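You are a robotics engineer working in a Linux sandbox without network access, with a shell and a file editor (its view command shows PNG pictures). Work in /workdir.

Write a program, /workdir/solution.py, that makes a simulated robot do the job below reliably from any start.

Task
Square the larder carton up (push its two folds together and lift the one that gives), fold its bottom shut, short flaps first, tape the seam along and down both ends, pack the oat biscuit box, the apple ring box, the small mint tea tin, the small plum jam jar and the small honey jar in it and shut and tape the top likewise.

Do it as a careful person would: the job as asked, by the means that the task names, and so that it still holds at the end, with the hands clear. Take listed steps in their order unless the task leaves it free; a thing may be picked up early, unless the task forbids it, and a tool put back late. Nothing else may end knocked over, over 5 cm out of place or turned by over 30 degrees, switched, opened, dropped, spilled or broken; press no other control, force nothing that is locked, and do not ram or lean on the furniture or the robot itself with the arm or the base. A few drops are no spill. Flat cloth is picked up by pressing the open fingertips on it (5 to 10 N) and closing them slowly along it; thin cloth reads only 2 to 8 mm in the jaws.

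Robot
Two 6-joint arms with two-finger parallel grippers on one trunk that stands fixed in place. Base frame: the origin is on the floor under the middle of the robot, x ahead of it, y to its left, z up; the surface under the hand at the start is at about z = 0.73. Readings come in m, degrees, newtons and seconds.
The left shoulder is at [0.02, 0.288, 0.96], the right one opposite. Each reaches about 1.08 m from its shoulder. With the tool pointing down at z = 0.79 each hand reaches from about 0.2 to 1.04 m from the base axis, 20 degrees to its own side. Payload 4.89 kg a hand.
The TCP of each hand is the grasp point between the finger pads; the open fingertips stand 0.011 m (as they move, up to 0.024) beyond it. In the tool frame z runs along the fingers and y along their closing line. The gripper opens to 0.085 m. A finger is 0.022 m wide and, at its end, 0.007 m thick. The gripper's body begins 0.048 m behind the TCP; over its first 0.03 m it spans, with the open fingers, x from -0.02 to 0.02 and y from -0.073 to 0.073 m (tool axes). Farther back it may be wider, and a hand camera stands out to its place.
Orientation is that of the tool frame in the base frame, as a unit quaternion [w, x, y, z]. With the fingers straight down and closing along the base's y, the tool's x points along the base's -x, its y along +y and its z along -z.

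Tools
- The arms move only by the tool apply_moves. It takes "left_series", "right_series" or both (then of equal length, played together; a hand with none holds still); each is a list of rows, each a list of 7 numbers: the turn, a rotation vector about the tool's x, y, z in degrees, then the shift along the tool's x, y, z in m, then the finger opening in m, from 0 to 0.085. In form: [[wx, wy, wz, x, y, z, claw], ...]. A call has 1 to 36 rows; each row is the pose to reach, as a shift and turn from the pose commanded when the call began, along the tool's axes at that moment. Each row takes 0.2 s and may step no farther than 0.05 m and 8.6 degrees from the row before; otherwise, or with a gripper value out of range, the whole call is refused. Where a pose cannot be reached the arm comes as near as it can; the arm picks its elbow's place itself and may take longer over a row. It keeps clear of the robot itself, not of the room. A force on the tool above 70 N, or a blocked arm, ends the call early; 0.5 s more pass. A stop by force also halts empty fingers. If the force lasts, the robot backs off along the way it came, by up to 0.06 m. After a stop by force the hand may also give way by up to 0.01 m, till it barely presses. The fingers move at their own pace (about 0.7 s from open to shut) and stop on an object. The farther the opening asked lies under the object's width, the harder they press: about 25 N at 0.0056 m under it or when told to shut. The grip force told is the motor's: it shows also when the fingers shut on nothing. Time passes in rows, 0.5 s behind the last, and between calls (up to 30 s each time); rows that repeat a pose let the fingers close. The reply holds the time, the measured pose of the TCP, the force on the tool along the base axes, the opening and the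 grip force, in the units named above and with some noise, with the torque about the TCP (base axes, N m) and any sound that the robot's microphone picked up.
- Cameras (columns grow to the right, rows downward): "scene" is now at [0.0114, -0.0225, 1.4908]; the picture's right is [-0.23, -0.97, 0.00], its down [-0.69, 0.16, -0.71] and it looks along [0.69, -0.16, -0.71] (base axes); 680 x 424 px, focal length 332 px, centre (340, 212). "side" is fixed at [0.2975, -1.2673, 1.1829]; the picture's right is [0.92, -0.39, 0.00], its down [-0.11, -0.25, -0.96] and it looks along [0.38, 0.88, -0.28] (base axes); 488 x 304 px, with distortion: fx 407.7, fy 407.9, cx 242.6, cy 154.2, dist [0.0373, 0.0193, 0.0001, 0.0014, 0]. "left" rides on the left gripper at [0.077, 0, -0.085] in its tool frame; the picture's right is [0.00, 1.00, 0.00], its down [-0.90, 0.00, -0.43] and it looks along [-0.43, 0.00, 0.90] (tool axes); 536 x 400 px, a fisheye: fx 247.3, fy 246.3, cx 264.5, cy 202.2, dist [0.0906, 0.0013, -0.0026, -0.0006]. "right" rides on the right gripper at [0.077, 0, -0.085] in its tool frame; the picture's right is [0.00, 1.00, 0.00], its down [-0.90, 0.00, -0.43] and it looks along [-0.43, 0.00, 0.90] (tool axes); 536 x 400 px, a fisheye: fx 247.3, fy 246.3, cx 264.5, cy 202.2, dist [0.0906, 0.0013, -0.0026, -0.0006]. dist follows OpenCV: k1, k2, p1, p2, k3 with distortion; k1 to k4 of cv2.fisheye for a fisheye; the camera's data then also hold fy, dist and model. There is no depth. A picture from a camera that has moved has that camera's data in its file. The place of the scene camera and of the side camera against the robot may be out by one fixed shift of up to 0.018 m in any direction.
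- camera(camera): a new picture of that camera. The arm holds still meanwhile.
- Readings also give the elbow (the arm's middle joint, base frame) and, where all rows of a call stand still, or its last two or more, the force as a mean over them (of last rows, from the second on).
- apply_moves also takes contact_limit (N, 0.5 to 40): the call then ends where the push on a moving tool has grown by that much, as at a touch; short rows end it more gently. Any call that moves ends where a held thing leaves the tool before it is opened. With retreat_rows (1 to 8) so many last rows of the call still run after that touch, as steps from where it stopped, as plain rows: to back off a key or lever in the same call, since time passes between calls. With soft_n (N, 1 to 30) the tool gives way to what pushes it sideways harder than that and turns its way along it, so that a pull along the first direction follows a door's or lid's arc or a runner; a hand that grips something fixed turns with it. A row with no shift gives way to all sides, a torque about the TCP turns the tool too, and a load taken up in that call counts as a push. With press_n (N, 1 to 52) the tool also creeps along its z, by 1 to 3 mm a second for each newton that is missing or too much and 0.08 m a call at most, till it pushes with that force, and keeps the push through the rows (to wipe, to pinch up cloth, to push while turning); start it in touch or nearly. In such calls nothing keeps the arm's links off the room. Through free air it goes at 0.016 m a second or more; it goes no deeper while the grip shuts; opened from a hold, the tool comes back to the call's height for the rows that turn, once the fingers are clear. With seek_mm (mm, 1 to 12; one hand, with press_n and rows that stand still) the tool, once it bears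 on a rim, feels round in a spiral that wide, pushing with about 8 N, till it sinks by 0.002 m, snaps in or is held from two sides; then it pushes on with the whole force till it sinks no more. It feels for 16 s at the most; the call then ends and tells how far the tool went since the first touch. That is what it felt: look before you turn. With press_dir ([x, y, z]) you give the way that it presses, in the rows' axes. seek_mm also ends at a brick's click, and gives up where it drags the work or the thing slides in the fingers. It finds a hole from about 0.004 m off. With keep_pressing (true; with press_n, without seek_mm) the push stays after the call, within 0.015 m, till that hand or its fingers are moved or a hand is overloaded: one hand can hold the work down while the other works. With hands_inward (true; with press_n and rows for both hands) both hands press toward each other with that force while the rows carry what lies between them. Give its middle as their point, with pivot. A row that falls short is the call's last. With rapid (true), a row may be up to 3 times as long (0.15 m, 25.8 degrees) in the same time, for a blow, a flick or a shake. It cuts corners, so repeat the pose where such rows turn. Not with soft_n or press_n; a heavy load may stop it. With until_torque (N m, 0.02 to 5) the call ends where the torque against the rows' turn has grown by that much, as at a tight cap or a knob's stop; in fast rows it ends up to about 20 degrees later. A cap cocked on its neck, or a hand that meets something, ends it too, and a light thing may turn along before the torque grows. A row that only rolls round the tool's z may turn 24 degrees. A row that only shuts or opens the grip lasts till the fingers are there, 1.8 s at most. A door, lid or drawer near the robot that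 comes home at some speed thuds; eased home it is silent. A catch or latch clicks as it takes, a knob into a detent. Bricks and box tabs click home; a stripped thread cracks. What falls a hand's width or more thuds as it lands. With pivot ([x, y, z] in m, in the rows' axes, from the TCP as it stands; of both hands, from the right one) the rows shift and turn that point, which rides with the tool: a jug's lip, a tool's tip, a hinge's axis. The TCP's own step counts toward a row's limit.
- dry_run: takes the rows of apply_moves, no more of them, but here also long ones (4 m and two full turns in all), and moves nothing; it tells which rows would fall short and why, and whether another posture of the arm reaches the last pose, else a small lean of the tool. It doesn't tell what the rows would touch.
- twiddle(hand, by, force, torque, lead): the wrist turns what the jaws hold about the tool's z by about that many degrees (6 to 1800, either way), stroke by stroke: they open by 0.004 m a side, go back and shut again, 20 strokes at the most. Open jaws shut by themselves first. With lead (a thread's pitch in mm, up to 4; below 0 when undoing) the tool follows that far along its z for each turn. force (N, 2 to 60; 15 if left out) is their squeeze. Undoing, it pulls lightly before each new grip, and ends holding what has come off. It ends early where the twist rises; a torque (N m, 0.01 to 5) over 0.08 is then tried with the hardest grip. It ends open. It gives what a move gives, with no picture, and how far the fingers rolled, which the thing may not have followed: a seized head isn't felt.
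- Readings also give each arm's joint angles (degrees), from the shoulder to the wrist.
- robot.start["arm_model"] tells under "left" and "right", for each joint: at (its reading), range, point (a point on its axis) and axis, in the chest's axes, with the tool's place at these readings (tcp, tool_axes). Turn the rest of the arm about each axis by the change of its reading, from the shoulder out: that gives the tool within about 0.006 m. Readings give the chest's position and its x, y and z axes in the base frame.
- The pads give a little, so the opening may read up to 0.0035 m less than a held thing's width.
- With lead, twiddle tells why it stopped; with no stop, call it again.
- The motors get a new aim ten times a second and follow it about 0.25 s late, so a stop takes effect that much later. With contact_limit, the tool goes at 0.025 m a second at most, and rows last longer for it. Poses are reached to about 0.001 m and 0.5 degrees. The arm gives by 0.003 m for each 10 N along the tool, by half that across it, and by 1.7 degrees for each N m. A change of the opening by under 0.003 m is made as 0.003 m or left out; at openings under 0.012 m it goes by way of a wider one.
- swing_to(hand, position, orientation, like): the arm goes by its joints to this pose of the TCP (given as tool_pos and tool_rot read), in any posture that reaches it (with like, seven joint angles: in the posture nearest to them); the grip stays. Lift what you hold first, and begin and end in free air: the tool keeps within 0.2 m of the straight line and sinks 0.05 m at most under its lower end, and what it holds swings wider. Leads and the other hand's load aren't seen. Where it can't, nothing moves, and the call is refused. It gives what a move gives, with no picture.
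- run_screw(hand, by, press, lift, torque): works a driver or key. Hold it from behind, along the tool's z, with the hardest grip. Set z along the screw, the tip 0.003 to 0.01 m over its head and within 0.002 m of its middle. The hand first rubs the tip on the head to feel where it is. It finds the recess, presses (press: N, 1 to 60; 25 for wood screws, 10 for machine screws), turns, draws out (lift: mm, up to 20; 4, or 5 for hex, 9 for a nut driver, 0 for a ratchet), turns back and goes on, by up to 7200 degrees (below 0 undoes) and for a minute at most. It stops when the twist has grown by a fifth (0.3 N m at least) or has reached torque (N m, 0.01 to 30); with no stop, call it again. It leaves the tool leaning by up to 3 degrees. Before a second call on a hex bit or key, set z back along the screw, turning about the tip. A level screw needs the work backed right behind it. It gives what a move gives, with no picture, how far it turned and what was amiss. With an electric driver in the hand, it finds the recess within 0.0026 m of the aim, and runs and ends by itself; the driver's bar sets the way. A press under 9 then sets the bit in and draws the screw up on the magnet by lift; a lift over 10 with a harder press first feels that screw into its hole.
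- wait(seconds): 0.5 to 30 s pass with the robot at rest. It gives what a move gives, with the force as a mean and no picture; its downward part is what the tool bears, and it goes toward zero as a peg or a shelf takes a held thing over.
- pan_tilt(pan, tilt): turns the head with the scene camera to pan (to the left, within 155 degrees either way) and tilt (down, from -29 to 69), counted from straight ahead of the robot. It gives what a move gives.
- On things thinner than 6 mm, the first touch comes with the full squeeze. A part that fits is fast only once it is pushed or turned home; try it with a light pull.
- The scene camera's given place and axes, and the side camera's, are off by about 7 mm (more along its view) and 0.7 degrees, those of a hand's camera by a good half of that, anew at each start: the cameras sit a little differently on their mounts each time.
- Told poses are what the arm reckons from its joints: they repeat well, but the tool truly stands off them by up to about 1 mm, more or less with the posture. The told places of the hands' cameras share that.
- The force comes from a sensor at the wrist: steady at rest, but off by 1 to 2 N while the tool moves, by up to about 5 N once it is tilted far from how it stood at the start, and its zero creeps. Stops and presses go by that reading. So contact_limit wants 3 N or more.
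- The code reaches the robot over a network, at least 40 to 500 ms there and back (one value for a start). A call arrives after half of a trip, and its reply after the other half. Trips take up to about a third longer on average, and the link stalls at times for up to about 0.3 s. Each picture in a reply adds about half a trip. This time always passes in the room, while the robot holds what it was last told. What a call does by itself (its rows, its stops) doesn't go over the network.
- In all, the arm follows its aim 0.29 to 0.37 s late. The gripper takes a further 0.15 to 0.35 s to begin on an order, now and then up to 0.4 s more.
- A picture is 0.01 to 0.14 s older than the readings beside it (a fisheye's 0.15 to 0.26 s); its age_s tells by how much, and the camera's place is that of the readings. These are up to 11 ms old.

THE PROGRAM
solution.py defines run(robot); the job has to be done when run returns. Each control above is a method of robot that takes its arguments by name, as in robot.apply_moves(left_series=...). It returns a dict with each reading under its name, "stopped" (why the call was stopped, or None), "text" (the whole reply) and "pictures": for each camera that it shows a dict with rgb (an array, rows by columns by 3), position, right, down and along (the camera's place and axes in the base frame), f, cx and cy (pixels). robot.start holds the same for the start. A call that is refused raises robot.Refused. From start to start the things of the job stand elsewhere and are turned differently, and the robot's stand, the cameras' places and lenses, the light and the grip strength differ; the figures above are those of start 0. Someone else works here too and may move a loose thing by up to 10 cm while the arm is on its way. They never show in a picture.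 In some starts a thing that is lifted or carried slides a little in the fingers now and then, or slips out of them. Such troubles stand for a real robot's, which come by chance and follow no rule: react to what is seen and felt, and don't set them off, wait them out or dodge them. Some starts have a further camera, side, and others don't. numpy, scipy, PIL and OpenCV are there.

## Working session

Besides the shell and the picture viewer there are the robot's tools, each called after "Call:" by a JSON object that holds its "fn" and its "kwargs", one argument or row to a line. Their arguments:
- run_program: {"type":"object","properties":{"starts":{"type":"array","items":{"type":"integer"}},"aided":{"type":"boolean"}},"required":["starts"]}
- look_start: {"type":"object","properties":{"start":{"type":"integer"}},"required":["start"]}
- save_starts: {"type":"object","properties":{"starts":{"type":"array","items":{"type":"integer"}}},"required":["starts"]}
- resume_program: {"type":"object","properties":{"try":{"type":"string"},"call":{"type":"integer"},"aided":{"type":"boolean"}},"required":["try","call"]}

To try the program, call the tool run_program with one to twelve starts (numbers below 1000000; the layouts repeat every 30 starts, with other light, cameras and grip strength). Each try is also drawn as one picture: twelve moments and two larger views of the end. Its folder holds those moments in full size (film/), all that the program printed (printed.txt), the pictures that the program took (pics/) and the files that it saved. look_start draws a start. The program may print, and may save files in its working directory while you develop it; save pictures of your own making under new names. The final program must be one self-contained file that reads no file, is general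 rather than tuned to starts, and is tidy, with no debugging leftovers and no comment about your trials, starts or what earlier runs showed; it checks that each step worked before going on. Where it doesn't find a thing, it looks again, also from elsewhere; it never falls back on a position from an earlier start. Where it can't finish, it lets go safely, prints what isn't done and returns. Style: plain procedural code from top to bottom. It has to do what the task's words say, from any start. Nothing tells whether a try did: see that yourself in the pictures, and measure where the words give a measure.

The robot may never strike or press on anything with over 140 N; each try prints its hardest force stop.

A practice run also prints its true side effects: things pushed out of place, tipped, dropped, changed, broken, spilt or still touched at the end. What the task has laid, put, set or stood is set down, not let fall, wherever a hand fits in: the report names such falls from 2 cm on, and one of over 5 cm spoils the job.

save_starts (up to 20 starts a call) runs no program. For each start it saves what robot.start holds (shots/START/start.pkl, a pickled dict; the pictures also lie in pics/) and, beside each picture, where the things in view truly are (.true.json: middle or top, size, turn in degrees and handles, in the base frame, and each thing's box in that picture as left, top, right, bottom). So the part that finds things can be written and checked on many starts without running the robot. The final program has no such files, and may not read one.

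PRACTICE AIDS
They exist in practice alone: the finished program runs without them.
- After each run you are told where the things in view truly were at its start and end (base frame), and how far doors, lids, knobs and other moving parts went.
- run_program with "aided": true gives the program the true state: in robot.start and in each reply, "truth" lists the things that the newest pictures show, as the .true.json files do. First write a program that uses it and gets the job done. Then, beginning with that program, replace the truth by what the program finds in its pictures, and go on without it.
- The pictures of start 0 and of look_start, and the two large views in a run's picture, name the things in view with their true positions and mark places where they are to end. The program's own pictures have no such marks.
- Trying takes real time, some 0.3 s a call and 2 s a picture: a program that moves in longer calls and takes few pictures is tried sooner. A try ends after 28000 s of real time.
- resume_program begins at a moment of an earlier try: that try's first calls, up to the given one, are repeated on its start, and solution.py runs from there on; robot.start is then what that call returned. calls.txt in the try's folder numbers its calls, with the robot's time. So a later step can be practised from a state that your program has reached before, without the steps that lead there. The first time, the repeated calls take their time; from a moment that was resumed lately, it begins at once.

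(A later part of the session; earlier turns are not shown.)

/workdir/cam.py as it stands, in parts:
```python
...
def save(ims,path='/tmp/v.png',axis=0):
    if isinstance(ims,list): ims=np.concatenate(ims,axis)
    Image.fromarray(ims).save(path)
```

Call:
{"fn": "run_program", "kwargs": {
  "starts": [19,20,21,23,28,29,1,2,3,7,9,11],
  "aided": true
}}

```text
start 19: the program ran to its end; ended at 573 s after 173 calls; force stops 0; side effects: none; picture: runs/057_start19/film.png
truly, at the start (base frame, m): larder carton middle [0.715, -0.219, 0.732], turned -65.0 degrees; oat biscuit box middle [0.898, 0.099, 0.761], turned -9.0 degrees; larder carton inside top [0.674, -0.238, 0.808], turned -65.0 degrees; apple ring box middle [0.89, 0.192, 0.765], turned -9.0 degrees; small mint tea tin middle [0.795, 0.115, 0.774], turned -9.0 degrees; small plum jam jar middle [0.796, 0.024, 0.771], turned -9.0 degrees; small honey jar middle [0.891, 0.01, 0.771], turned -9.0 degrees; larder carton back bottom flap middle [0.697, -0.392, 0.741], turned to 0.0 degrees (shut 90.0, open 0.0); larder carton right bottom flap middle [0.716, -0.423, 0.734], turned to -0.0 degrees (shut 90.0, open 0.0); larder carton back wall middle [0.778, -0.355, 0.741], turned to 178.0 degrees (shut 90.0, open 0.0); larder carton right wall middle [0.793, -0.387, 0.734], turned to 2.0 degrees (shut 90.0, open 0.0); larder carton front bottom flap middle [0.634, -0.256, 0.732], turned to 0.0 degrees (shut 90.0, open 0.0); larder carton left bottom flap middle [0.623, -0.223, 0.738], turned to 0.0 degrees (shut 90.0, open 0.0); blue tape gun middle [0.757, -0.596, 0.759], turned 1.0 degrees; larder carton back top flap middle [0.859, -0.318, 0.741], turned to 0.0 degrees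 (shut 90.0, open 0.0); larder carton right top flap middle [0.87, -0.351, 0.734], turned to -0.0 degrees (shut 90.0, open 0.0)
truly, at the end (base frame, m): larder carton middle [0.748, -0.166, 0.856], turned 134.0 degrees; oat biscuit box middle [0.898, 0.099, 0.761], turned -9.0 degrees; larder carton inside top [0.693, -0.219, 0.901], turned 134.0 degrees; apple ring box middle [0.89, 0.192, 0.765], turned -9.0 degrees; small mint tea tin middle [0.795, 0.115, 0.774], turned -9.0 degrees; small plum jam jar middle [0.796, 0.024, 0.771], turned -9.0 degrees; small honey jar middle [0.891, 0.01, 0.771], turned -9.0 degrees; larder carton back bottom flap middle [0.659, -0.251, 0.93], turned to 52.5 degrees (shut 90.0, open 0.0); larder carton back wall middle [0.637, -0.272, 0.856], turned to 90.1 degrees (shut 90.0, open 0.0)
truly, parts that move: larder carton back bottom flap turns from 90 (shut) to 0 (open) degrees: 0 at the start, -6.7 to 90.3 on the way, 52.5 at the end; larder carton right bottom flap turns from 90 (shut) to 0 (open) degrees: -0 at the start, -0 to 108.8 on the way, 88.5 at the end; larder carton back wall turns from 90 (shut) to 0 (open) degrees: 178 at the start, 45 to 178 on the way, 90.1 at the end; larder carton right wall turns from 90 (shut) to 0 (open) degrees: 2 at the start, 2 to 135 on the way, 89.9 at the end; larder carton front bottom flap turns from 90 (shut) to 0 (open) degrees: 0 at the start, 0 to 90.3 on the way, 71.9 at the end; larder carton left bottom flap turns from 90 (shut) to 0 (open) degrees: 0 at the start, 0 to 133.6 on the way, 88.5 at the end; larder carton back top flap turns from 90 (shut) to 0 (open) degrees: 0 at the start, -2.3 to 2 on the way, 1.3 at the end; larder carton right top flap turns from 90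 (shut) to 0 (open) degrees: -0 at the start, -0 to -0 on the way, -0 at the end
#23 square the carton up: the carton had to be pushed clear of its neighbours first
#121 tape the bottom: it slipped out of the fingers
#138 tape the bottom: long flaps held: the push is 9 N
#153 tape the bottom: long flaps held: the push is 9 N
#168 tape the bottom: long flaps held: the push is 8 N
GAVE UP tape the bottom

start 20: the program ran to its end; ended at 1483 s after 454 calls; force stops 0; side effects: none; picture: runs/057_start20/film.png
truly, at the start (base frame, m): larder carton middle [0.801, -0.269, 0.732], turned -68.0 degrees; oat biscuit box middle [0.873, 0.142, 0.761], turned 135.0 degrees; larder carton inside top [0.76, -0.286, 0.808], turned -68.0 degrees; apple ring box middle [0.824, 0.064, 0.765], turned 135.0 degrees; small mint tea tin middle [0.946, 0.068, 0.774], turned 135.0 degrees; small plum jam jar middle [1.0, 0.141, 0.771], turned 135.0 degrees; small honey jar middle [0.933, 0.21, 0.771], turned 135.0 degrees; larder carton front bottom flap middle [0.719, -0.303, 0.732], turned to 0.0 degrees (shut 90.0, open 0.0); larder carton left bottom flap middle [0.709, -0.269, 0.738], turned to 0.0 degrees (shut 90.0, open 0.0); larder carton back bottom flap middle [0.775, -0.442, 0.741], turned to 0.0 degrees (shut 90.0, open 0.0); larder carton right bottom flap middle [0.792, -0.473, 0.734], turned to -0.0 degrees (shut 90.0, open 0.0); larder carton left wall middle [0.788, -0.237, 0.738], turned to 2.0 degrees (shut 90.0, open 0.0); larder carton back wall middle [0.857, -0.408, 0.741], turned to 178.0 degrees (shut 90.0, open 0.0); larder carton left top flap middle [0.866, -0.205, 0.738], turned to 0.0 degrees (shut 90.0, open 0.0);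 larder carton front top flap middle [0.883, -0.236, 0.732], turned to 0.0 degrees (shut 90.0, open 0.0); larder carton back top flap middle [0.94, -0.375, 0.741], turned to 0.0 degrees (shut 90.0, open 0.0)
truly, at the end (base frame, m): larder carton middle [0.834, -0.216, 0.782], turned -45.0 degrees; oat biscuit box middle [0.724, -0.253, 0.758], turned -45.0 degrees; larder carton inside top [0.779, -0.27, 0.738], turned -45.0 degrees; apple ring box middle [0.793, -0.335, 0.762], turned 135.0 degrees; small mint tea tin middle [0.796, -0.242, 0.767], turned -45.0 degrees; small plum jam jar middle [0.755, -0.198, 0.768], turned -102.0 degrees; small honey jar middle [0.846, -0.293, 0.768], turned 56.0 degrees
truly, parts that move: larder carton front bottom flap turns from 90 (shut) to 0 (open) degrees: 0 at the start, 0 to 90.3 on the way, 90 at the end; larder carton left bottom flap turns from 90 (shut) to 0 (open) degrees: 0 at the start, 0 to 128.2 on the way, 89.7 at the end; larder carton back bottom flap turns from 90 (shut) to 0 (open) degrees: 0 at the start, -5.3 to 90.3 on the way, 90 at the end; larder carton right bottom flap turns from 90 (shut) to 0 (open) degrees: -0 at the start, -0 to 113.2 on the way, 89.7 at the end; larder carton left wall turns from 90 (shut) to 0 (open) degrees: 2 at the start, 2 to 135 on the way, 89.6 at the end; larder carton back wall turns from 90 (shut) to 0 (open) degrees: 178 at the start, 45 to 178 on the way, 90.4 at the end; larder carton left top flap turns from 90 (shut) to 0 (open) degrees: 0 at the start, 0 to 113 on the way, 90 at the end; larder carton front top flap turns from 90 (shut) to 0 (open) degrees: 0 at the start, 0 to 90.3 on the way, 90.3 at the end
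#23 square the carton up: the carton had to be pushed clear of its neighbours first
#335 pack the honey jar: the honey jar is not in the jaws
DONE 1482.5

start 21: the program ran to its end; ended at 1439 s after 444 calls; force stops 0; side effects: none; picture: runs/057_start21/film.png
truly, at the start (base frame, m): larder carton middle [0.855, -0.129, 0.732], turned -98.0 degrees; oat biscuit box middle [0.944, 0.298, 0.761], turned 31.0 degrees; larder carton inside top [0.811, -0.122, 0.808], turned -98.0 degrees; apple ring box middle [0.878, 0.364, 0.765], turned 31.0 degrees; small mint tea tin middle [0.854, 0.245, 0.774], turned 31.0 degrees; small plum jam jar middle [0.912, 0.175, 0.771], turned 31.0 degrees; small honey jar middle [0.995, 0.224, 0.771], turned 31.0 degrees; larder goods board middle [0.907, 0.277, 0.735], turned 31.0 degrees; larder carton back bottom flap middle [0.746, -0.265, 0.741], turned to 0.0 degrees (shut 90.0, open 0.0); larder carton right bottom flap middle [0.745, -0.3, 0.734], turned to -0.0 degrees (shut 90.0, open 0.0); larder carton front bottom flap middle [0.767, -0.116, 0.732], turned to 0.0 degrees (shut 90.0, open 0.0); larder carton back wall middle [0.834, -0.277, 0.741], turned to 178.0 degrees (shut 90.0, open 0.0); larder carton left bottom flap middle [0.775, -0.082, 0.738], turned to 0.0 degrees (shut 90.0, open 0.0); larder carton left wall middle [0.86, -0.094, 0.738], turned to 2.0 degrees (shut 90.0, open 0.0); larder carton back top flap middle [0.922, -0.289, 0.741], turned to 0.0 degrees (shut 90.0, open 0.0)
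truly, at the end (base frame, m): larder carton middle [0.883, -0.104, 0.782], turned -45.0 degrees; oat biscuit box middle [0.768, -0.144, 0.758], turned 133.0 degrees; larder carton inside top [0.828, -0.158, 0.738], turned -45.0 degrees; apple ring box middle [0.843, -0.222, 0.762], turned -46.0 degrees; small mint tea tin middle [0.852, -0.13, 0.767], turned -45.0 degrees; small plum jam jar middle [0.808, -0.086, 0.768], turned -169.0 degrees; small honey jar middle [0.901, -0.18, 0.768], turned 0.0 degrees
truly, parts that move: larder carton back bottom flap turns from 90 (shut) to 0 (open) degrees: 0 at the start, -7.7 to 90.3 on the way, 90 at the end; larder carton right bottom flap turns from 90 (shut) to 0 (open) degrees: -0 at the start, -0 to 113.3 on the way, 89.7 at the end; larder carton front bottom flap turns from 90 (shut) to 0 (open) degrees: 0 at the start, -1.4 to 90.3 on the way, 90 at the end; larder carton back wall turns from 90 (shut) to 0 (open) degrees: 178 at the start, 45 to 178 on the way, 90.8 at the end; larder carton left bottom flap turns from 90 (shut) to 0 (open) degrees: 0 at the start, 0 to 122.6 on the way, 89.7 at the end; larder carton left wall turns from 90 (shut) to 0 (open) degrees: 2 at the start, 2 to 135 on the way, 89.2 at the end; larder carton back top flap turns from 90 (shut) to 0 (open) degrees: 0 at the start, -8.1 to 90.3 on the way, 90.2 at the end; larder carton front top flap turns from 90 (shut) to 0 (open) degrees: 0 at the start, -0.1 to 90.3 on the way, 90.3 at the end
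DONE 1438.6

start 23: the program ran to its end; ended at 993 s after 279 calls; force stops 0; side effects: none; picture: runs/057_start23/film.png
truly, at the start (base frame, m): larder carton middle [0.812, -0.02, 0.732], turned -98.0 degrees; oat biscuit box middle [0.837, 0.271, 0.761], turned -1.0 degrees; larder carton inside top [0.767, -0.014, 0.808], turned -98.0 degrees; apple ring box middle [0.817, 0.362, 0.765], turned -1.0 degrees; small mint tea tin middle [0.733, 0.274, 0.774], turned -1.0 degrees; small plum jam jar middle [0.745, 0.183, 0.771], turned -1.0 degrees; small honey jar middle [0.841, 0.181, 0.771], turned -1.0 degrees; larder carton back bottom flap middle [0.704, -0.156, 0.741], turned to 0.0 degrees (shut 90.0, open 0.0); larder carton right bottom flap middle [0.703, -0.192, 0.734], turned to -0.0 degrees (shut 90.0, open 0.0); larder carton right wall middle [0.787, -0.203, 0.734], turned to 2.0 degrees (shut 90.0, open 0.0); larder carton back wall middle [0.792, -0.168, 0.741], turned to 178.0 degrees (shut 90.0, open 0.0); larder carton right top flap middle [0.871, -0.214, 0.734], turned to -0.0 degrees (shut 90.0, open 0.0); larder carton back top flap middle [0.88, -0.18, 0.741], turned to 0.0 degrees (shut 90.0, open 0.0); larder carton front bottom flap middle [0.723, -0.008, 0.732], turned to 0.0 degrees (shut 90.0, open 0.0); larder carton left bottom flap middle [0.732, 0.026, 0.738], turned to 0.0 degrees (shut 90.0, open 0.0); larder goods board middle [0.795, 0.272, 0.735], turned -1.0 degrees
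truly, at the end (base frame, m): larder carton middle [0.843, -0.085, 0.782], turned -44.0 degrees; oat biscuit box middle [0.907, -0.006, 0.751], turned -1.0 degrees; larder carton inside top [0.79, -0.139, 0.738], turned -44.0 degrees; apple ring box middle [0.817, 0.362, 0.765], turned -1.0 degrees; small mint tea tin middle [0.733, 0.274, 0.774], turned -1.0 degrees; small plum jam jar middle [0.745, 0.183, 0.771], turned -1.0 degrees; small honey jar middle [0.841, 0.181, 0.771], turned -1.0 degrees
truly, parts that move: larder carton back bottom flap turns from 90 (shut) to 0 (open) degrees: 0 at the start, -5.6 to 90.3 on the way, 90.2 at the end; larder carton right bottom flap turns from 90 (shut) to 0 (open) degrees: -0 at the start, -0 to 120.5 on the way, 89.9 at the end; larder carton right wall turns from 90 (shut) to 0 (open) degrees: 2 at the start, 2 to 135 on the way, 89.5 at the end; larder carton back wall turns from 90 (shut) to 0 (open) degrees: 178 at the start, 45 to 178 on the way, 90.5 at the end; larder carton right top flap turns from 90 (shut) to 0 (open) degrees: -0 at the start, -0 to -0 on the way, -0 at the end; larder carton back top flap turns from 90 (shut) to 0 (open) degrees: 0 at the start, -6.9 to 1.6 on the way, 0 at the end; larder carton front bottom flap turns from 90 (shut) to 0 (open) degrees: 0 at the start, 0 to 90.3 on the way, 90.2 at the end; larder carton left bottom flap turns from 90 (shut) to 0 (open) degrees: 0 at the start, 0 to 117.3 on the way, 89.9 at the end
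#28 square the carton up: the carton had to be pushed clear of its neighbours first
#226 pack the oat biscuit box: the oat biscuit box is not in the jaws
#242 pack the oat biscuit box: the oat biscuit box is no longer where it was
#258 pack the oat biscuit box: the oat biscuit box is no longer where it was
#274 pack the oat biscuit box: the oat biscuit box is no longer where it was
GAVE UP pack the oat biscuit box

start 28: the program ran to its end; ended at 1389 s after 445 calls; force stops 0; side effects: none; picture: runs/057_start28/film.png
truly, at the start (base frame, m): larder carton middle [0.706, -0.169, 0.732], turned -30.0 degrees; oat biscuit box middle [0.575, 0.062, 0.761], turned -53.0 degrees; larder carton inside top [0.684, -0.207, 0.808], turned -30.0 degrees; apple ring box middle [0.634, 0.133, 0.765], turned -53.0 degrees; small mint tea tin middle [0.513, 0.145, 0.774], turned -53.0 degrees; small plum jam jar middle [0.449, 0.08, 0.771], turned -53.0 degrees; small honey jar middle [0.507, 0.003, 0.771], turned -53.0 degrees; larder carton left bottom flap middle [0.633, -0.225, 0.738], turned to 0.0 degrees (shut 90.0, open 0.0); larder carton front bottom flap middle [0.662, -0.246, 0.732], turned to 0.0 degrees (shut 90.0, open 0.0); larder carton back bottom flap middle [0.792, -0.32, 0.741], turned to 0.0 degrees (shut 90.0, open 0.0); larder carton left wall middle [0.675, -0.151, 0.738], turned to 2.0 degrees (shut 90.0, open 0.0); larder goods board middle [0.55, 0.095, 0.735], turned -53.0 degrees; larder carton back wall middle [0.836, -0.243, 0.741], turned to 178.0 degrees (shut 90.0, open 0.0); larder carton right bottom flap middle [0.824, -0.334, 0.734], turned to -0.0 degrees (shut 90.0, open 0.0); larder carton left top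 flap middle [0.717, -0.077, 0.738], turned to 0.0 degrees (shut 90.0, open 0.0); larder carton front top flap middle [0.75, -0.092, 0.732], turned to 0.0 degrees (shut 90.0, open 0.0)
truly, at the end (base frame, m): larder carton middle [0.789, -0.197, 0.782], turned -45.0 degrees; oat biscuit box middle [0.681, -0.235, 0.758], turned -47.0 degrees; larder carton inside top [0.734, -0.251, 0.738], turned -45.0 degrees; apple ring box middle [0.745, -0.315, 0.762], turned -49.0 degrees; small mint tea tin middle [0.757, -0.232, 0.767], turned 43.0 degrees; small plum jam jar middle [0.713, -0.187, 0.768], turned 32.0 degrees; small honey jar middle [0.805, -0.272, 0.768], turned -129.0 degrees
truly, parts that move: larder carton left bottom flap turns from 90 (shut) to 0 (open) degrees: 0 at the start, 0 to 126.5 on the way, 89.7 at the end; larder carton front bottom flap turns from 90 (shut) to 0 (open) degrees: 0 at the start, -1.2 to 90.3 on the way, 90 at the end; larder carton back bottom flap turns from 90 (shut) to 0 (open) degrees: 0 at the start, -7 to 90.3 on the way, 90 at the end; larder carton left wall turns from 90 (shut) to 0 (open) degrees: 2 at the start, 2 to 134.8 on the way, 89.6 at the end; larder carton back wall turns from 90 (shut) to 0 (open) degrees: 178 at the start, 45.2 to 178 on the way, 90.4 at the end; larder carton right bottom flap turns from 90 (shut) to 0 (open) degrees: -0 at the start, -0 to 112.1 on the way, 89.7 at the end; larder carton left top flap turns from 90 (shut) to 0 (open) degrees: 0 at the start, 0 to 108.5 on the way, 90 at the end; larder carton front top flap turns from 90 (shut) to 0 (open) degrees: 0 at the start, 0 to 90.3 on the way, 90.3 at the end
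#120 tape the bottom: the tape gun is caught on the carton
#144 tape the bottom: long flaps held: the push is 14 N
#322 pack the honey jar: the honey jar is no longer where it was
DONE 1388.8

start 29: the program ran to its end; ended at 1316 s after 382 calls; force stops 0; side effects: none; picture: runs/057_start29/film.png
truly, at the start (base frame, m): larder carton middle [0.844, -0.191, 0.732], turned -109.0 degrees; oat biscuit box middle [0.793, 0.101, 0.761], turned -132.0 degrees; larder carton inside top [0.802, -0.177, 0.808], turned -109.0 degrees; apple ring box middle [0.875, 0.057, 0.765], turned -132.0 degrees; small mint tea tin middle [0.862, 0.178, 0.774], turned -132.0 degrees; small plum jam jar middle [0.786, 0.228, 0.771], turned -132.0 degrees; small honey jar middle [0.722, 0.156, 0.771], turned -132.0 degrees; larder carton back bottom flap middle [0.712, -0.304, 0.741], turned to 0.0 degrees (shut 90.0, open 0.0); larder goods board middle [0.821, 0.132, 0.735], turned -132.0 degrees; larder carton right bottom flap middle [0.704, -0.339, 0.734], turned to -0.0 degrees (shut 90.0, open 0.0); larder carton front bottom flap middle [0.76, -0.162, 0.732], turned to 0.0 degrees (shut 90.0, open 0.0); larder carton left bottom flap middle [0.775, -0.13, 0.738], turned to 0.0 degrees (shut 90.0, open 0.0); larder carton back wall middle [0.796, -0.333, 0.741], turned to 178.0 degrees (shut 90.0, open 0.0); larder carton right wall middle [0.784, -0.366, 0.734], turned to 2.0 degrees (shut 90.0, open 0.0); larder carton left wall middle [0.855, -0.158, 0.738], turned to 2.0 degrees (shut 90.0, open 0.0)
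truly, at the end (base frame, m): larder carton middle [0.844, -0.214, 0.782], turned -45.0 degrees; oat biscuit box middle [0.737, -0.257, 0.758], turned -44.0 degrees; larder carton inside top [0.789, -0.268, 0.738], turned -45.0 degrees; apple ring box middle [0.804, -0.33, 0.762], turned 137.0 degrees; small mint tea tin middle [0.817, -0.244, 0.767], turned -44.0 degrees; small plum jam jar middle [0.765, -0.207, 0.768], turned -30.0 degrees; small honey jar middle [0.857, -0.292, 0.768], turned 151.0 degrees
truly, parts that move: larder carton back bottom flap turns from 90 (shut) to 0 (open) degrees: 0 at the start, -5.5 to 90.3 on the way, 90 at the end; larder carton right bottom flap turns from 90 (shut) to 0 (open) degrees: -0 at the start, -0 to 113.3 on the way, 89.7 at the end; larder carton front bottom flap turns from 90 (shut) to 0 (open) degrees: 0 at the start, 0 to 90.3 on the way, 90 at the end; larder carton left bottom flap turns from 90 (shut) to 0 (open) degrees: 0 at the start, 0 to 132.8 on the way, 89.7 at the end; larder carton back wall turns from 90 (shut) to 0 (open) degrees: 178 at the start, 45 to 178 on the way, 90.9 at the end; larder carton right wall turns from 90 (shut) to 0 (open) degrees: 2 at the start, 2 to 135 on the way, 89.1 at the end; larder carton left wall turns from 90 (shut) to 0 (open) degrees: 2 at the start, 2 to 135 on the way, 89.1 at the end; larder carton front top flap turns from 90 (shut) to 0 (open) degrees: 0 at the start, 0 to 90.3 on the way, 90.3 at the end
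DONE 1316.2

start 1: the program ran to its end; ended at 1423 s after 428 calls; force stops 0; side effects: none; picture: runs/057_start1/film.png
truly, at the start (base frame, m): larder carton middle [0.833, -0.198, 0.732], turned -103.0 degrees; oat biscuit box middle [0.837, 0.207, 0.761], turned -139.0 degrees; larder carton inside top [0.789, -0.188, 0.808], turned -103.0 degrees; apple ring box middle [0.913, 0.154, 0.765], turned -139.0 degrees; small mint tea tin middle [0.916, 0.276, 0.774], turned -139.0 degrees; small plum jam jar middle [0.846, 0.334, 0.771], turned -139.0 degrees; small honey jar middle [0.774, 0.271, 0.771], turned -139.0 degrees; larder carton back bottom flap middle [0.712, -0.324, 0.741], turned to 0.0 degrees (shut 90.0, open 0.0); larder carton right bottom flap middle [0.708, -0.359, 0.734], turned to -0.0 degrees (shut 90.0, open 0.0); larder carton front bottom flap middle [0.746, -0.178, 0.732], turned to 0.0 degrees (shut 90.0, open 0.0); larder carton left bottom flap middle [0.758, -0.145, 0.738], turned to 0.0 degrees (shut 90.0, open 0.0); larder carton back wall middle [0.799, -0.344, 0.741], turned to 178.0 degrees (shut 90.0, open 0.0); larder carton right wall middle [0.791, -0.379, 0.734], turned to 2.0 degrees (shut 90.0, open 0.0); larder carton left wall middle [0.841, -0.164, 0.738], turned to 2.0 degrees (shut 90.0, open 0.0); larder carton back top flap middle [0.885, -0.364, 0.741], turned to 0.0 degrees (shut 90.0, open 0.0); larder carton right top flap middle [0.874, -0.398, 0.734], turned to -0.0 degrees (shut 90.0, open 0.0)
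truly, at the end (base frame, m): larder carton middle [0.895, -0.138, 0.782], turned -46.0 degrees; oat biscuit box middle [0.789, -0.183, 0.758], turned -44.0 degrees; larder carton inside top [0.84, -0.191, 0.738], turned -46.0 degrees; apple ring box middle [0.849, -0.256, 0.762], turned -43.0 degrees; small mint tea tin middle [0.863, -0.177, 0.767], turned 47.0 degrees; small plum jam jar middle [0.817, -0.133, 0.768], turned 12.0 degrees; small honey jar middle [0.901, -0.212, 0.768], turned 147.0 degrees
truly, parts that move: larder carton back bottom flap turns from 90 (shut) to 0 (open) degrees: 0 at the start, -7.5 to 90.3 on the way, 90 at the end; larder carton right bottom flap turns from 90 (shut) to 0 (open) degrees: -0 at the start, -0 to 110 on the way, 89.7 at the end; larder carton front bottom flap turns from 90 (shut) to 0 (open) degrees: 0 at the start, 0 to 90.3 on the way, 90 at the end; larder carton left bottom flap turns from 90 (shut) to 0 (open) degrees: 0 at the start, 0 to 134.4 on the way, 89.7 at the end; larder carton back wall turns from 90 (shut) to 0 (open) degrees: 178 at the start, 45 to 178 on the way, 91.2 at the end; larder carton right wall turns from 90 (shut) to 0 (open) degrees: 2 at the start, 2 to 135 on the way, 88.8 at the end; larder carton left wall turns from 90 (shut) to 0 (open) degrees: 2 at the start, 2 to 135 on the way, 88.8 at the end; larder carton back top flap turns from 90 (shut) to 0 (open) degrees: 0 at the start, -7.9 to 90.3 on the way, 90.2 at the end
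#246 pack the mint tea tin: the mint tea tin is not in the jaws
DONE 1423.3

start 2: the program ran to its end; ended at 1208 s after 365 calls; force stops 0; side effects: none; picture: runs/057_start2/film.png
truly, at the start (base frame, m): larder carton middle [0.769, -0.195, 0.732], turned -85.0 degrees; oat biscuit box middle [0.866, 0.141, 0.761], turned 29.0 degrees; larder carton inside top [0.725, -0.199, 0.808], turned -85.0 degrees; apple ring box middle [0.803, 0.21, 0.765], turned 29.0 degrees; small mint tea tin middle [0.774, 0.092, 0.774], turned 29.0 degrees; small plum jam jar middle [0.83, 0.019, 0.771], turned 29.0 degrees; small honey jar middle [0.914, 0.065, 0.771], turned 29.0 degrees; larder carton front bottom flap middle [0.681, -0.203, 0.732], turned to 0.0 degrees (shut 90.0, open 0.0); larder carton left bottom flap middle [0.682, -0.167, 0.738], turned to 0.0 degrees (shut 90.0, open 0.0); larder carton back bottom flap middle [0.695, -0.352, 0.741], turned to 0.0 degrees (shut 90.0, open 0.0); larder carton left wall middle [0.766, -0.16, 0.738], turned to 2.0 degrees (shut 90.0, open 0.0); larder carton back wall middle [0.783, -0.344, 0.741], turned to 178.0 degrees (shut 90.0, open 0.0); larder goods board middle [0.829, 0.121, 0.735], turned 29.0 degrees; larder carton left top flap middle [0.851, -0.152, 0.738], turned to 0.0 degrees (shut 90.0, open 0.0); larder carton front top flap middle [0.858, -0.186, 0.732], turned to 0.0 degrees (shut 90.0, open 0.0); larder carton back top flap middle [0.872, -0.336, 0.741], turned to 0.0 degrees (shut 90.0, open 0.0)
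truly, at the end (base frame, m): larder carton middle [0.834, -0.204, 0.782], turned -45.0 degrees; oat biscuit box middle [0.729, -0.248, 0.758], turned 135.0 degrees; larder carton inside top [0.78, -0.259, 0.738], turned -45.0 degrees; apple ring box middle [0.791, -0.322, 0.762], turned -44.0 degrees; small mint tea tin middle [0.806, -0.237, 0.767], turned -134.0 degrees; small plum jam jar middle [0.758, -0.194, 0.768], turned 146.0 degrees; small honey jar middle [0.845, -0.282, 0.768], turned -53.0 degrees
truly, parts that move: larder carton front bottom flap turns from 90 (shut) to 0 (open) degrees: 0 at the start, 0 to 90.3 on the way, 90 at the end; larder carton left bottom flap turns from 90 (shut) to 0 (open) degrees: 0 at the start, 0 to 113.4 on the way, 89.7 at the end; larder carton back bottom flap turns from 90 (shut) to 0 (open) degrees: 0 at the start, -7.3 to 90.3 on the way, 90 at the end; larder carton left wall turns from 90 (shut) to 0 (open) degrees: 2 at the start, 2 to 134.7 on the way, 89.3 at the end; larder carton back wall turns from 90 (shut) to 0 (open) degrees: 178 at the start, 45.3 to 178 on the way, 90.7 at the end; larder carton left top flap turns from 90 (shut) to 0 (open) degrees: 0 at the start, 0 to 112 on the way, 90 at the end; larder carton front top flap turns from 90 (shut) to 0 (open) degrees: 0 at the start, 0 to 90.3 on the way, 90.3 at the end; larder carton back top flap turns from 90 (shut) to 0 (open) degrees: 0 at the start, -8 to 90.3 on the way, 90.2 at the end
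DONE 1207.8

start 3: the program ran to its end; ended at 967 s after 312 calls; force stops 0; side effects: none; picture: runs/057_start3/film.png
truly, at the start (base frame, m): larder carton middle [0.866, -0.16, 0.732], turned -99.0 degrees; oat biscuit box middle [0.899, 0.199, 0.761], turned 124.0 degrees; larder carton inside top [0.822, -0.153, 0.808], turned -99.0 degrees; apple ring box middle [0.836, 0.13, 0.765], turned 124.0 degrees; small mint tea tin middle [0.957, 0.112, 0.774], turned 124.0 degrees; small plum jam jar middle [1.024, 0.174, 0.771], turned 124.0 degrees; small honey jar middle [0.97, 0.254, 0.771], turned 124.0 degrees; larder carton back bottom flap middle [0.754, -0.294, 0.741], turned to 0.0 degrees (shut 90.0, open 0.0); larder carton right bottom flap middle [0.752, -0.329, 0.734], turned to -0.0 degrees (shut 90.0, open 0.0); larder carton front bottom flap middle [0.778, -0.146, 0.732], turned to 0.0 degrees (shut 90.0, open 0.0); larder carton left bottom flap middle [0.787, -0.112, 0.738], turned to 0.0 degrees (shut 90.0, open 0.0); larder goods board middle [0.922, 0.164, 0.735], turned 124.0 degrees
truly, at the end (base frame, m): larder carton middle [0.894, -0.173, 0.782], turned -45.0 degrees; oat biscuit box middle [0.789, -0.216, 0.758], turned -45.0 degrees; larder carton inside top [0.839, -0.227, 0.738], turned -45.0 degrees; apple ring box middle [0.856, -0.287, 0.762], turned 135.0 degrees; small mint tea tin middle [0.94, -0.091, 0.755], turned 167.0 degrees; small plum jam jar middle [1.024, 0.174, 0.771], turned 124.0 degrees; small honey jar middle [0.97, 0.254, 0.771], turned 124.0 degrees
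truly, parts that move: larder carton back bottom flap turns from 90 (shut) to 0 (open) degrees: 0 at the start, -5.9 to 90.3 on the way, 90.2 at the end; larder carton right bottom flap turns from 90 (shut) to 0 (open) degrees: -0 at the start, -0 to 111.5 on the way, 89.9 at the end; larder carton front bottom flap turns from 90 (shut) to 0 (open) degrees: 0 at the start, 0 to 90.3 on the way, 90.2 at the end; larder carton left bottom flap turns from 90 (shut) to 0 (open) degrees: 0 at the start, 0 to 133.1 on the way, 89.9 at the end; larder carton back wall turns from 90 (shut) to 0 (open) degrees: 178 at the start, 45 to 178 on the way, 90.6 at the end; larder carton back top flap turns from 90 (shut) to 0 (open) degrees: 0 at the start, -7.3 to 1.4 on the way, -0.2 at the end; larder carton left wall turns from 90 (shut) to 0 (open) degrees: 2 at the start, 2 to 135 on the way, 89.4 at the end; larder carton front top flap turns from 90 (shut) to 0 (open) degrees: 0 at the start, -0.1 to 3.7 on the way, 1.2 at the end
#260 pack the mint tea tin: it slipped out of the fingers
#276 pack the mint tea tin: the mint tea tin is not in the jaws
#292 pack the mint tea tin: the mint tea tin is not in the jaws
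#307 pack the mint tea tin: the mint tea tin is not in the jaws
GAVE UP pack the mint tea tin

start 7: the program ran to its end; ended at 1624 s after 490 calls; force stops 0; side effects: none; picture: runs/057_start7/film.png
truly, at the start (base frame, m): larder carton middle [0.863, -0.306, 0.732], turned -95.0 degrees; oat biscuit box middle [0.87, 0.003, 0.761], turned 1.0 degrees; larder carton inside top [0.818, -0.302, 0.808], turned -95.0 degrees; apple ring box middle [0.847, 0.093, 0.765], turned 1.0 degrees; small mint tea tin middle [0.766, 0.002, 0.774], turned 1.0 degrees; small plum jam jar middle [0.781, -0.087, 0.771], turned 1.0 degrees; small honey jar middle [0.877, -0.086, 0.771], turned 1.0 degrees; larder carton back bottom flap middle [0.76, -0.447, 0.741], turned to 0.0 degrees (shut 90.0, open 0.0); larder carton right bottom flap middle [0.761, -0.482, 0.734], turned to -0.0 degrees (shut 90.0, open 0.0); larder goods board middle [0.828, 0.003, 0.735], turned 1.0 degrees; larder carton back wall middle [0.849, -0.455, 0.741], turned to 178.0 degrees (shut 90.0, open 0.0); larder carton front bottom flap middle [0.774, -0.297, 0.732], turned to 0.0 degrees (shut 90.0, open 0.0); larder carton left bottom flap middle [0.782, -0.263, 0.738], turned to 0.0 degrees (shut 90.0, open 0.0); larder carton left wall middle [0.866, -0.271, 0.738], turned to 2.0 degrees (shut 90.0, open 0.0); larder carton back top flap middle [0.937, -0.463, 0.741], turned to 0.0 degrees (shut 90.0, open 0.0)
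truly, at the end (base frame, m): larder carton middle [0.935, -0.276, 0.782], turned -45.0 degrees; oat biscuit box middle [0.829, -0.318, 0.758], turned 135.0 degrees; larder carton inside top [0.881, -0.331, 0.738], turned -45.0 degrees; apple ring box middle [0.896, -0.394, 0.762], turned -45.0 degrees; small mint tea tin middle [0.905, -0.31, 0.767], turned 135.0 degrees; small plum jam jar middle [0.855, -0.267, 0.768], turned 125.0 degrees; small honey jar middle [0.945, -0.354, 0.768], turned -55.0 degrees
truly, parts that move: larder carton back bottom flap turns from 90 (shut) to 0 (open) degrees: 0 at the start, -6.2 to 90.3 on the way, 90 at the end; larder carton right bottom flap turns from 90 (shut) to 0 (open) degrees: -0 at the start, -0 to 105.3 on the way, 89.7 at the end; larder carton back wall turns from 90 (shut) to 0 (open) degrees: 178 at the start, 45 to 178 on the way, 90.9 at the end; larder carton front bottom flap turns from 90 (shut) to 0 (open) degrees: 0 at the start, -1.5 to 90.3 on the way, 90 at the end; larder carton left bottom flap turns from 90 (shut) to 0 (open) degrees: 0 at the start, 0 to 117.2 on the way, 89.7 at the end; larder carton left wall turns from 90 (shut) to 0 (open) degrees: 2 at the start, 2 to 135 on the way, 89.1 at the end; larder carton back top flap turns from 90 (shut) to 0 (open) degrees: 0 at the start, -7.6 to 90.3 on the way, 90.2 at the end; larder carton front top flap turns from 90 (shut) to 0 (open) degrees: 0 at the start, 0 to 90.3 on the way, 90.3 at the end
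#123 tape the bottom: the left hand cannot reach
#173 tape the bottom: the left hand cannot reach
#303 pack the apple ring box: the apple ring box is no longer where it was
#317 pack the apple ring box: the apple ring box is no longer where it was
DONE 1624.4

start 9: the program ran to its end; ended at 1502 s after 425 calls; force stops 0; side effects: none; picture: runs/057_start9/film.png
truly, at the start (base frame, m): larder carton middle [0.749, -0.113, 0.732], turned -57.0 degrees; oat biscuit box middle [0.817, 0.235, 0.761], turned 94.0 degrees; larder carton inside top [0.711, -0.137, 0.808], turned -57.0 degrees; apple ring box middle [0.728, 0.207, 0.765], turned 94.0 degrees; small mint tea tin middle [0.824, 0.131, 0.774], turned 94.0 degrees; small plum jam jar middle [0.912, 0.152, 0.771], turned 94.0 degrees; small honey jar middle [0.906, 0.247, 0.771], turned 94.0 degrees; larder carton back bottom flap middle [0.755, -0.287, 0.741], turned to 0.0 degrees (shut 90.0, open 0.0); larder carton front bottom flap middle [0.674, -0.161, 0.732], turned to 0.0 degrees (shut 90.0, open 0.0); larder carton right bottom flap middle [0.777, -0.315, 0.734], turned to -0.0 degrees (shut 90.0, open 0.0); larder carton left bottom flap middle [0.658, -0.129, 0.738], turned to 0.0 degrees (shut 90.0, open 0.0); larder carton back wall middle [0.829, -0.239, 0.741], turned to 178.0 degrees (shut 90.0, open 0.0); larder carton right wall middle [0.848, -0.269, 0.734], turned to 2.0 degrees (shut 90.0, open 0.0); larder carton left wall middle [0.73, -0.083, 0.738], turned to 2.0 degrees (shut 90.0, open 0.0); larder carton back top flap middle [0.904, -0.191, 0.741], turned to 0.0 degrees (shut 90.0, open 0.0); larder goods board middle [0.819, 0.193, 0.735],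 turned 94.0 degrees
truly, at the end (base frame, m): larder carton middle [0.802, -0.14, 0.782], turned -45.0 degrees; oat biscuit box middle [0.693, -0.183, 0.758], turned 136.0 degrees; larder carton inside top [0.748, -0.194, 0.738], turned -45.0 degrees; apple ring box middle [0.76, -0.258, 0.762], turned -42.0 degrees; small mint tea tin middle [0.767, -0.176, 0.767], turned 47.0 degrees; small plum jam jar middle [0.73, -0.123, 0.768], turned -150.0 degrees; small honey jar middle [0.813, -0.22, 0.768], turned 36.0 degrees
truly, parts that move: larder carton back bottom flap turns from 90 (shut) to 0 (open) degrees: 0 at the start, -7.5 to 90.3 on the way, 90 at the end; larder carton front bottom flap turns from 90 (shut) to 0 (open) degrees: 0 at the start, 0 to 90.3 on the way, 90 at the end; larder carton right bottom flap turns from 90 (shut) to 0 (open) degrees: -0 at the start, -0 to 114.1 on the way, 89.7 at the end; larder carton left bottom flap turns from 90 (shut) to 0 (open) degrees: 0 at the start, 0 to 127.9 on the way, 89.7 at the end; larder carton back wall turns from 90 (shut) to 0 (open) degrees: 178 at the start, 45 to 178 on the way, 90.3 at the end; larder carton right wall turns from 90 (shut) to 0 (open) degrees: 2 at the start, 2 to 135 on the way, 89.7 at the end; larder carton left wall turns from 90 (shut) to 0 (open) degrees: 2 at the start, 2 to 135 on the way, 89.7 at the end; larder carton back top flap turns from 90 (shut) to 0 (open) degrees: 0 at the start, -8.1 to 90.3 on the way, 90.2 at the end
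#223 pack the apple ring box: it slipped out of the fingers
DONE 1501.6

start 11: the program ran to its end; ended at 1246 s after 396 calls; force stops 0; side effects: none; picture: runs/057_start11/film.png
truly, at the start (base frame, m): larder carton middle [0.787, -0.259, 0.732], turned -96.0 degrees; oat biscuit box middle [0.791, -0.007, 0.761], turned -116.0 degrees; larder carton inside top [0.742, -0.254, 0.808], turned -96.0 degrees; apple ring box middle [0.882, -0.027, 0.765], turned -116.0 degrees; small mint tea tin middle [0.837, 0.087, 0.774], turned -116.0 degrees; small plum jam jar middle [0.751, 0.114, 0.771], turned -116.0 degrees; small honey jar middle [0.708, 0.028, 0.771], turned -116.0 degrees; larder carton back bottom flap middle [0.682, -0.398, 0.741], turned to 0.0 degrees (shut 90.0, open 0.0); larder carton right bottom flap middle [0.682, -0.434, 0.734], turned to -0.0 degrees (shut 90.0, open 0.0); larder carton back wall middle [0.77, -0.408, 0.741], turned to 178.0 degrees (shut 90.0, open 0.0); larder carton back top flap middle [0.859, -0.418, 0.741], turned to 0.0 degrees (shut 90.0, open 0.0); larder carton front bottom flap middle [0.698, -0.249, 0.732], turned to 0.0 degrees (shut 90.0, open 0.0); larder carton left bottom flap middle [0.706, -0.215, 0.738], turned to 0.0 degrees (shut 90.0, open 0.0); blue tape gun middle [0.756, -0.663, 0.759], turned -6.0 degrees; larder carton left wall middle [0.791, -0.224, 0.738], turned to 2.0 degrees (shut 90.0, open 0.0); larder goods board middle [0.81, 0.031, 0.735], turned -116.0 degrees
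truly, at the end (base frame, m): larder carton middle [0.783, -0.193, 0.782], turned -45.0 degrees; oat biscuit box middle [0.821, -0.002, 0.761], turned -117.0 degrees; larder carton inside top [0.728, -0.248, 0.738], turned -45.0 degrees; apple ring box middle [0.882, -0.027, 0.765], turned -116.0 degrees; small mint tea tin middle [0.721, 0.22, 0.764], turned -72.0 degrees; small plum jam jar middle [0.641, -0.403, 0.761], turned -26.0 degrees; small honey jar middle [0.641, 0.139, 0.761], turned 158.0 degrees; larder carton back top flap middle [0.674, -0.302, 0.871], turned to -0.2 degrees (shut 90.0, open 0.0)
truly, parts that move: larder carton back bottom flap turns from 90 (shut) to 0 (open) degrees: 0 at the start, -7 to 90.3 on the way, 90.2 at the end; larder carton right bottom flap turns from 90 (shut) to 0 (open) degrees: -0 at the start, -0 to 111.5 on the way, 89.9 at the end; larder carton back wall turns from 90 (shut) to 0 (open) degrees: 178 at the start, 45 to 178 on the way, 90.1 at the end; larder carton back top flap turns from 90 (shut) to 0 (open) degrees: 0 at the start, -7.4 to 3.7 on the way, -0.2 at the end; larder carton front bottom flap turns from 90 (shut) to 0 (open) degrees: 0 at the start, 0 to 90.3 on the way, 90.2 at the end; larder carton left bottom flap turns from 90 (shut) to 0 (open) degrees: 0 at the start, 0 to 133.7 on the way, 89.9 at the end; larder carton left wall turns from 90 (shut) to 0 (open) degrees: 2 at the start, 2 to 135 on the way, 89.9 at the end; larder carton front top flap turns from 90 (shut) to 0 (open) degrees: 0 at the start, -0.6 to 3.4 on the way, 1.1 at the end
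#184 pack the oat biscuit box: the fingers met something on the way to the oat biscuit box
#253 pack the oat biscuit box: the oat biscuit box cannot be gripped for packing
#322 pack the oat biscuit box: the oat biscuit box cannot be gripped for packing
#391 pack the oat biscuit box: the oat biscuit box cannot be gripped for packing
GAVE UP pack the oat biscuit box
```

```bash
cd /workdir; awk '/== tape the bottom/,0' runs/057_start19/log.txt | cut -c1-190 | head -48; echo ======; awk '/== gun in hand/,0' runs/057_start28/log.txt | grep -v truth | cut -c1-170 | head -34
```

```text
== tape the bottom (call 105, 365s, cpu 35)
  #107 375s carton: [0.7263 -0.2582 -45.7 40.3 48.2] 0.9056 
     truth bbf=45 btf=1 bw=91 fbf=39 lbf=87 ltf=-0 lw=89 rbf=87 rw=89 [0.782, -0.206, 0.856] 134.0 90
  #111 397s long flaps held: 10.0 [2.4 1.0 12.7] 
  #112 398s long flaps held: 13.1 [2.2 1.2 15.8] 
  #113 400s long flaps held: 16.7 [2.6 -0.9 19.4] 
  #115 406s carton: [0.727 -0.2592 -46.1] 0.7773 
     truth bbf=90 btf=1 bw=90 fbf=90 ftf=1 lbf=90 rbf=90 rtf=0 rw=90 [0.782, -0.207, 0.856] 134.0 90
  #117 411s gun: [0.7576 -0.5958 2.4] 0.9299 
  #120 420s gun grip: 0.022 [-1.0 -0.3 3.9] 
  #121 STOP stopped in row 22 (right hand): the held thing left the tool; the commanded pose is now the measured one
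FAILED at #121 tape the bottom: Failed('it slipped out of the fingers') @tape:1126 take_gun:909 move:216 play:209
     moved lue tape gun by [-0.068 -0.009 0] to [0.688, -0.605, 0.759] -10.0 0
     truth bbf=87 btf=1 bw=90 fbf=87 lbf=90 rbf=90 rtf=0 rw=90 [0.783, -0.207, 0.856] 134.0 90
     moved arder carton by [-0.011 0.012 0] to [0.772, -0.195, 0.856] 134.0 90
  #130 450s carton: [0.7161 -0.2473 -45.8 54.9 55.4] 0.9117 
     truth bbf=52 btf=1 bw=90 fbf=53 lbf=87 ltf=0 lw=90 rbf=87 rw=90 [0.772, -0.195, 0.856] 134.0 90
  #134 471s long flaps held: 7.2 [2.2 0.6 10.1] 
  #135 472s long flaps held: 7.8 [2.2 0.8 10.7] 
  #136 474s long flaps held: 8.2 [1.8 2.5 11.1] 
  #137 475s long flaps held: 8.6 [1.5 0.6 11.5] 
FAILED at #138 tape the bottom: Failed('long flaps held: the push is 9 N') @tape:1124 hold_flaps:956 press_down:762
     truth bbf=90 btf=1 bw=90 fbf=90 lbf=90 lw=90 rbf=90 rtf=-0 rw=90 [0.772, -0.195, 0.856] 134.0 90
     moved arder carton by [-0.008 0.011 0] to [0.764, -0.184, 0.856] 134.0 90
  #145 493s carton: [0.7077 -0.2369 -46.0 54.3 55.3] 0.9052 
     truth bbf=52 btf=1 bw=90 fbf=53 lbf=87 ltf=0 lw=90 rbf=87 rw=90 [0.764, -0.184, 0.856] 134.0 90
  #149 514s long flaps held: 7.5 [2.3 0.3 10.3] 
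  #150 516s long flaps held: 7.2 [2.0 0.5 10.0] 
  #151 517s long flaps held: 8.4 [2.2 0.7 11.2] 
  #152 519s long flaps held: 8.9 [2.4 0.4 11.7] 
FAILED at #153 tape the bottom: Failed('long flaps held: the push is 9 N') @tape:1124 hold_flaps:956 press_down:762
     truth bbf=90 btf=1 bw=90 fbf=90 lbf=90 lw=90 rbf=90 rtf=-0 rw=90 [0.764, -0.184, 0.856] 134.0 90
     moved arder carton by [-0.009 0.011 0] to [0.755, -0.173, 0.856] 134.0 90
  #160 536s carton: [0.6995 -0.2266 -45.7 54.5 55.6] 0.9146 
     truth bbf=52 btf=1 bw=90 fbf=53 lbf=87 ltf=0 lw=90 rbf=87 rw=90 [0.755, -0.173, 0.856] 134.0 90
  #164 557s long flaps held: 7.4 [2.3 0.8 10.5] 
  #165 558s long flaps held: 7.3 [1.9 0.8 10.4] 
  #166 560s long flaps held: 7.9 [1.5 0.7 11.0] 
  #167 561s long flaps held: 7.9 [1.2 0.8 11.0] 
FAILED at #168 tape the bottom: Failed('long flaps held: the push is 8 N') @tape:1124 hold_flaps:956 press_down:762
     truth bbf=90 btf=1 bw=90 fbf=90 lbf=90 lw=90 rbf=90 rtf=-0 rw=90 [0.756, -0.173, 0.856] 134.0 90
======
== gun in hand (call 105, 363s, cpu 36)
  #107 370s in hand: 39.3 [-55.2 -18.1 4.4] 0.84 
     moved lue tape gun by [0.249 0.114 0.095] to [0.839, -0.365, 1.081] -153.0 90
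  #109 374s seam: -0.0005 0.8194 tape -0.003 0.6184 
  #111 379s roll: (0.095 0 90 28 7) [-0.0178 0.2823 4.3] 0.022 [0 -37.5 0] 
  #112 380s roll: (0.095 0 90 28 7) [-1.3 -0.4373 7.6] 0.022 [0 -37.5 -1.9] 
  #116 389s roll: (0.1134 -0.058 0 -20 5) [5.5 -0.1519 0.3] 0.0224 [0 2.5 -2.5] 
  #117 392s roll: (0.1134 -0.023 0 -20 8) [5.4 0.1304 -0.6] 0.0232 [0.9102 2.5 -2.5]  heard: rip
FAILED at #120 tape the bottom: Failed('the tape gun is caught on the carton') @tape:1128 tape_seam:1102 lay_strip:1072 roll:1020
     moved lue tape gun by [-0.132 -0.072 0.094] to [0.707, -0.437, 1.175] -48.0 90
  #126 409s in hand: 37.8 [-57.1 -19.4 7.5] 0.8257  heard: rip, rip | snap
  #130 429s gun down: [-0.7 0.5 -3.3] [0 0 -4.0] 
  #136 445s carton: [0.7318 -0.2431 -47.8 80.4 80.7] 0.8659 
  #140 465s long flaps held: 0.3 [-1.3 1.1 -1.9] 
  #141 466s long flaps held: 3.3 [-1.5 1.0 1.1] 
  #142 467s long flaps held: 8.4 [-1.6 1.0 6.2] 
  #143 469s long flaps held: 13.7 [-1.7 1.0 11.5] 
FAILED at #144 tape the bottom: Failed('long flaps held: the push is 14 N') @tape:1124 hold_flaps:956 press_down:762
  #151 485s carton: [0.7285 -0.2406 -48.0 78.1 77.8] 0.8719 
  #155 505s long flaps held: -0.7 [-0.5 0.5 -2.5] 
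  #156 506s long flaps held: 2.6 [-0.3 0.8 0.8] 
  #157 507s long flaps held: 7.6 [-0.7 0.6 5.8] 
  #158 509s long flaps held: 14.5 [-4.5 1.5 12.7] 
  #160 515s carton: [0.7302 -0.2394 -48.1] 0.6479 
  #162 520s gun: [1.0 -0.4606 55.1] 0.9459 
  #165 528s gun grip: 0.022 [0.2 0 2.7] 
== gun in hand (call 167, 539s, cpu 43)
     moved lue tape gun by [-0.118 -0.046 -0.188] to [0.589, -0.483, 0.987] 42.0 91
  #169 545s in hand: 41.6 [-52.5 -19.3 0.0815] 0.8342 
     moved lue tape gun by [0.246 0.126 0.094] to [0.835, -0.357, 1.081] 34.0 91
  #171 550s seam: -0.0015 0.7765 tape -0.002 0.6611 
  #173 554s roll: (0.095 0 90 28 7) [0.3339 0.3722 4.5] 0.022 [0 -39.5 0] 
  #174 556s roll: (0.095 0 90 28 7) [-0.8112 0.5933 8.2] 0.022 [0 -39.5 -1.8] 
  #178 564s roll: (0.1134 -0.058 0 -20 5) [5.3 0.6405 -0.1] 0.0224 [-0 0.5 -1.9] 
```

```bash
cd /workdir && cat sheet.py ov.py | head -50; ls runs/057_start19 runs/057_start28 | tr '\n' ' '; python - <<'E'
from PIL import Image
import glob
fs = ['runs/057_start19/o_139_fail_scene.png','runs/057_start19/o_140_fail_left.png','runs/057_start28/o_121_fail_scene.png','runs/057_start28/o_122_fail_left.png']
ims=[Image.open(f) for f in fs]
W=Image.new('RGB',(680+536,848))
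for i,im in enumerate(ims): W.paste(im,((i%2)*680,(i//2)*424))
W.save('/tmp/v.png')
E
```

```text
import pickle,sys,numpy as np
from PIL import Image,ImageDraw
def sheet(ims,cols,path,labels=None):
    w=max(i.width for i in ims);h=max(i.height for i in ims)
    rows=(len(ims)+cols-1)//cols
    S=Image.new('RGB',(w*cols,h*rows))
    for k,i in enumerate(ims):
        S.paste(i,((k%cols)*w,(k//cols)*h))
        if labels:
            d=ImageDraw.Draw(S); d.rectangle(((k%cols)*w,(k//cols)*h,(k%cols)*w+6*len(str(labels[k]))+6,(k//cols)*h+12),fill=(0,0,0)); d.text(((k%cols)*w+3,(k//cols)*h+1),str(labels[k]),fill=(255,255,0))
    S.save(path)
import sys,glob,os
from sheet import *
# usage: ov.py run cols scale items ; item = o_074 (overlay) or picture index pattern or -N (last N pictures)
run=sorted(glob.glob(f'/workdir/runs/{sys.argv[1]}*'))[-1]
cols=int(sys.argv[2]); sc=float(sys.argv[3]); fs=[]
allp=sorted(glob.glob(f'{run}/pics/*.png'),key=lambda f:int(os.path.basename(f).split('_')[0]))
for p in sys.argv[4:]:
    if p.startswith('o_'): fs+=sorted(glob.glob(f'{run}/{p}*.png'))
    elif p.startswith('-'): fs+=allp[int(p):]
    else: fs+=sorted(glob.glob(f'{run}/pics/{p}*.png'))
if not fs: print(' '.join(os.path.basename(f)[:-4] for f in allp+sorted(glob.glob(f'{run}/o_*.png')))); sys.exit()
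ims=[Image.open(f).convert('RGB') for f in fs]
ims=[i.crop((150,30,600,330)).resize((600,400),Image.LANCZOS) if 'scene' in f and not os.environ.get('FULL') else i for i,f in zip(ims,fs)]
ims=[i.resize((int(i.width*sc),int(i.height*sc)),Image.LANCZOS) for i in ims]
sheet(ims,cols,'/tmp/v.png',[os.path.basename(f)[:-4] for f in fs])
runs/057_start19: calls.txt film film.png log.txt o_015_carton.png o_024_fail_scene.png o_025_fail_left.png o_026_fail_right.png o_030_carton.png o_056_carton.png o_058_carton.png o_070_carton.png o_072_carton.png o_083_carton.png o_105_carton.png o_107_carton.png o_115_carton.png o_117_gun.png o_122_fail_scene.png o_123_fail_left.png o_124_fail_right.png o_130_carton.png o_139_fail_scene.png o_140_fail_left.png o_141_fail_right.png o_145_carton.png o_154_fail_scene.png o_155_fail_left.png o_156_fail_right.png o_160_carton.png o_169_fail_scene.png o_170_fail_left.png o_171_fail_right.png pics printed.txt solution.py state_0.pkl state_105.pkl state_13.pkl state_56.pkl state_70.pkl  runs/057_start28: calls.txt film film.png log.txt o_015_carton.png o_041_carton.png o_043_carton.png o_055_carton.png o_057_carton.png o_068_carton.png o_089_carton.png o_091_carton.png o_098_carton.png o_100_gun.png o_107_in_hand.png o_109_seam.png o_121_fail_scene.png o_122_fail_left.png o_123_fail_right.png o_126_in_hand.png o_136_carton.png o_145_fail_scene.png o_146_fail_left.png o_147_fail_right.png o_151_carton.png o_160_carton.png o_162_gun.png o_169_in_hand.png o_171_seam.png o_207_in_hand.png o_215_carton.png o_218_carton.png o_230_carton.png o_232_carton.png o_244_carton.png o_246_carton.png o_251_close_look.png o_265_carton.png o_269_close_look.png o_282_carton.png o_286_close_look.png o_300_carton.png o_304_close_look.png o_318_carton.png o_322_close_look.png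 o_323_fail_scene.png o_324_fail_left.png o_325_fail_right.png o_329_carton.png o_333_close_look.png o_346_carton.png o_357_carton.png o_378_carton.png o_380_carton.png o_387_carton.png o_389_gun.png o_396_in_hand.png o_398_seam.png o_435_in_hand.png o_443_carton.png pics printed.txt solution.py state_0.pkl state_105.pkl state_13.pkl state_167.pkl state_216.pkl state_230.pkl state_244.pkl state_262.pkl state_280.pkl state_297.pkl state_315.pkl state_344.pkl state_378.pkl state_394.pkl state_41.pkl state_444.pkl state_445.pkl state_55.pkl state_89.pkl 
```

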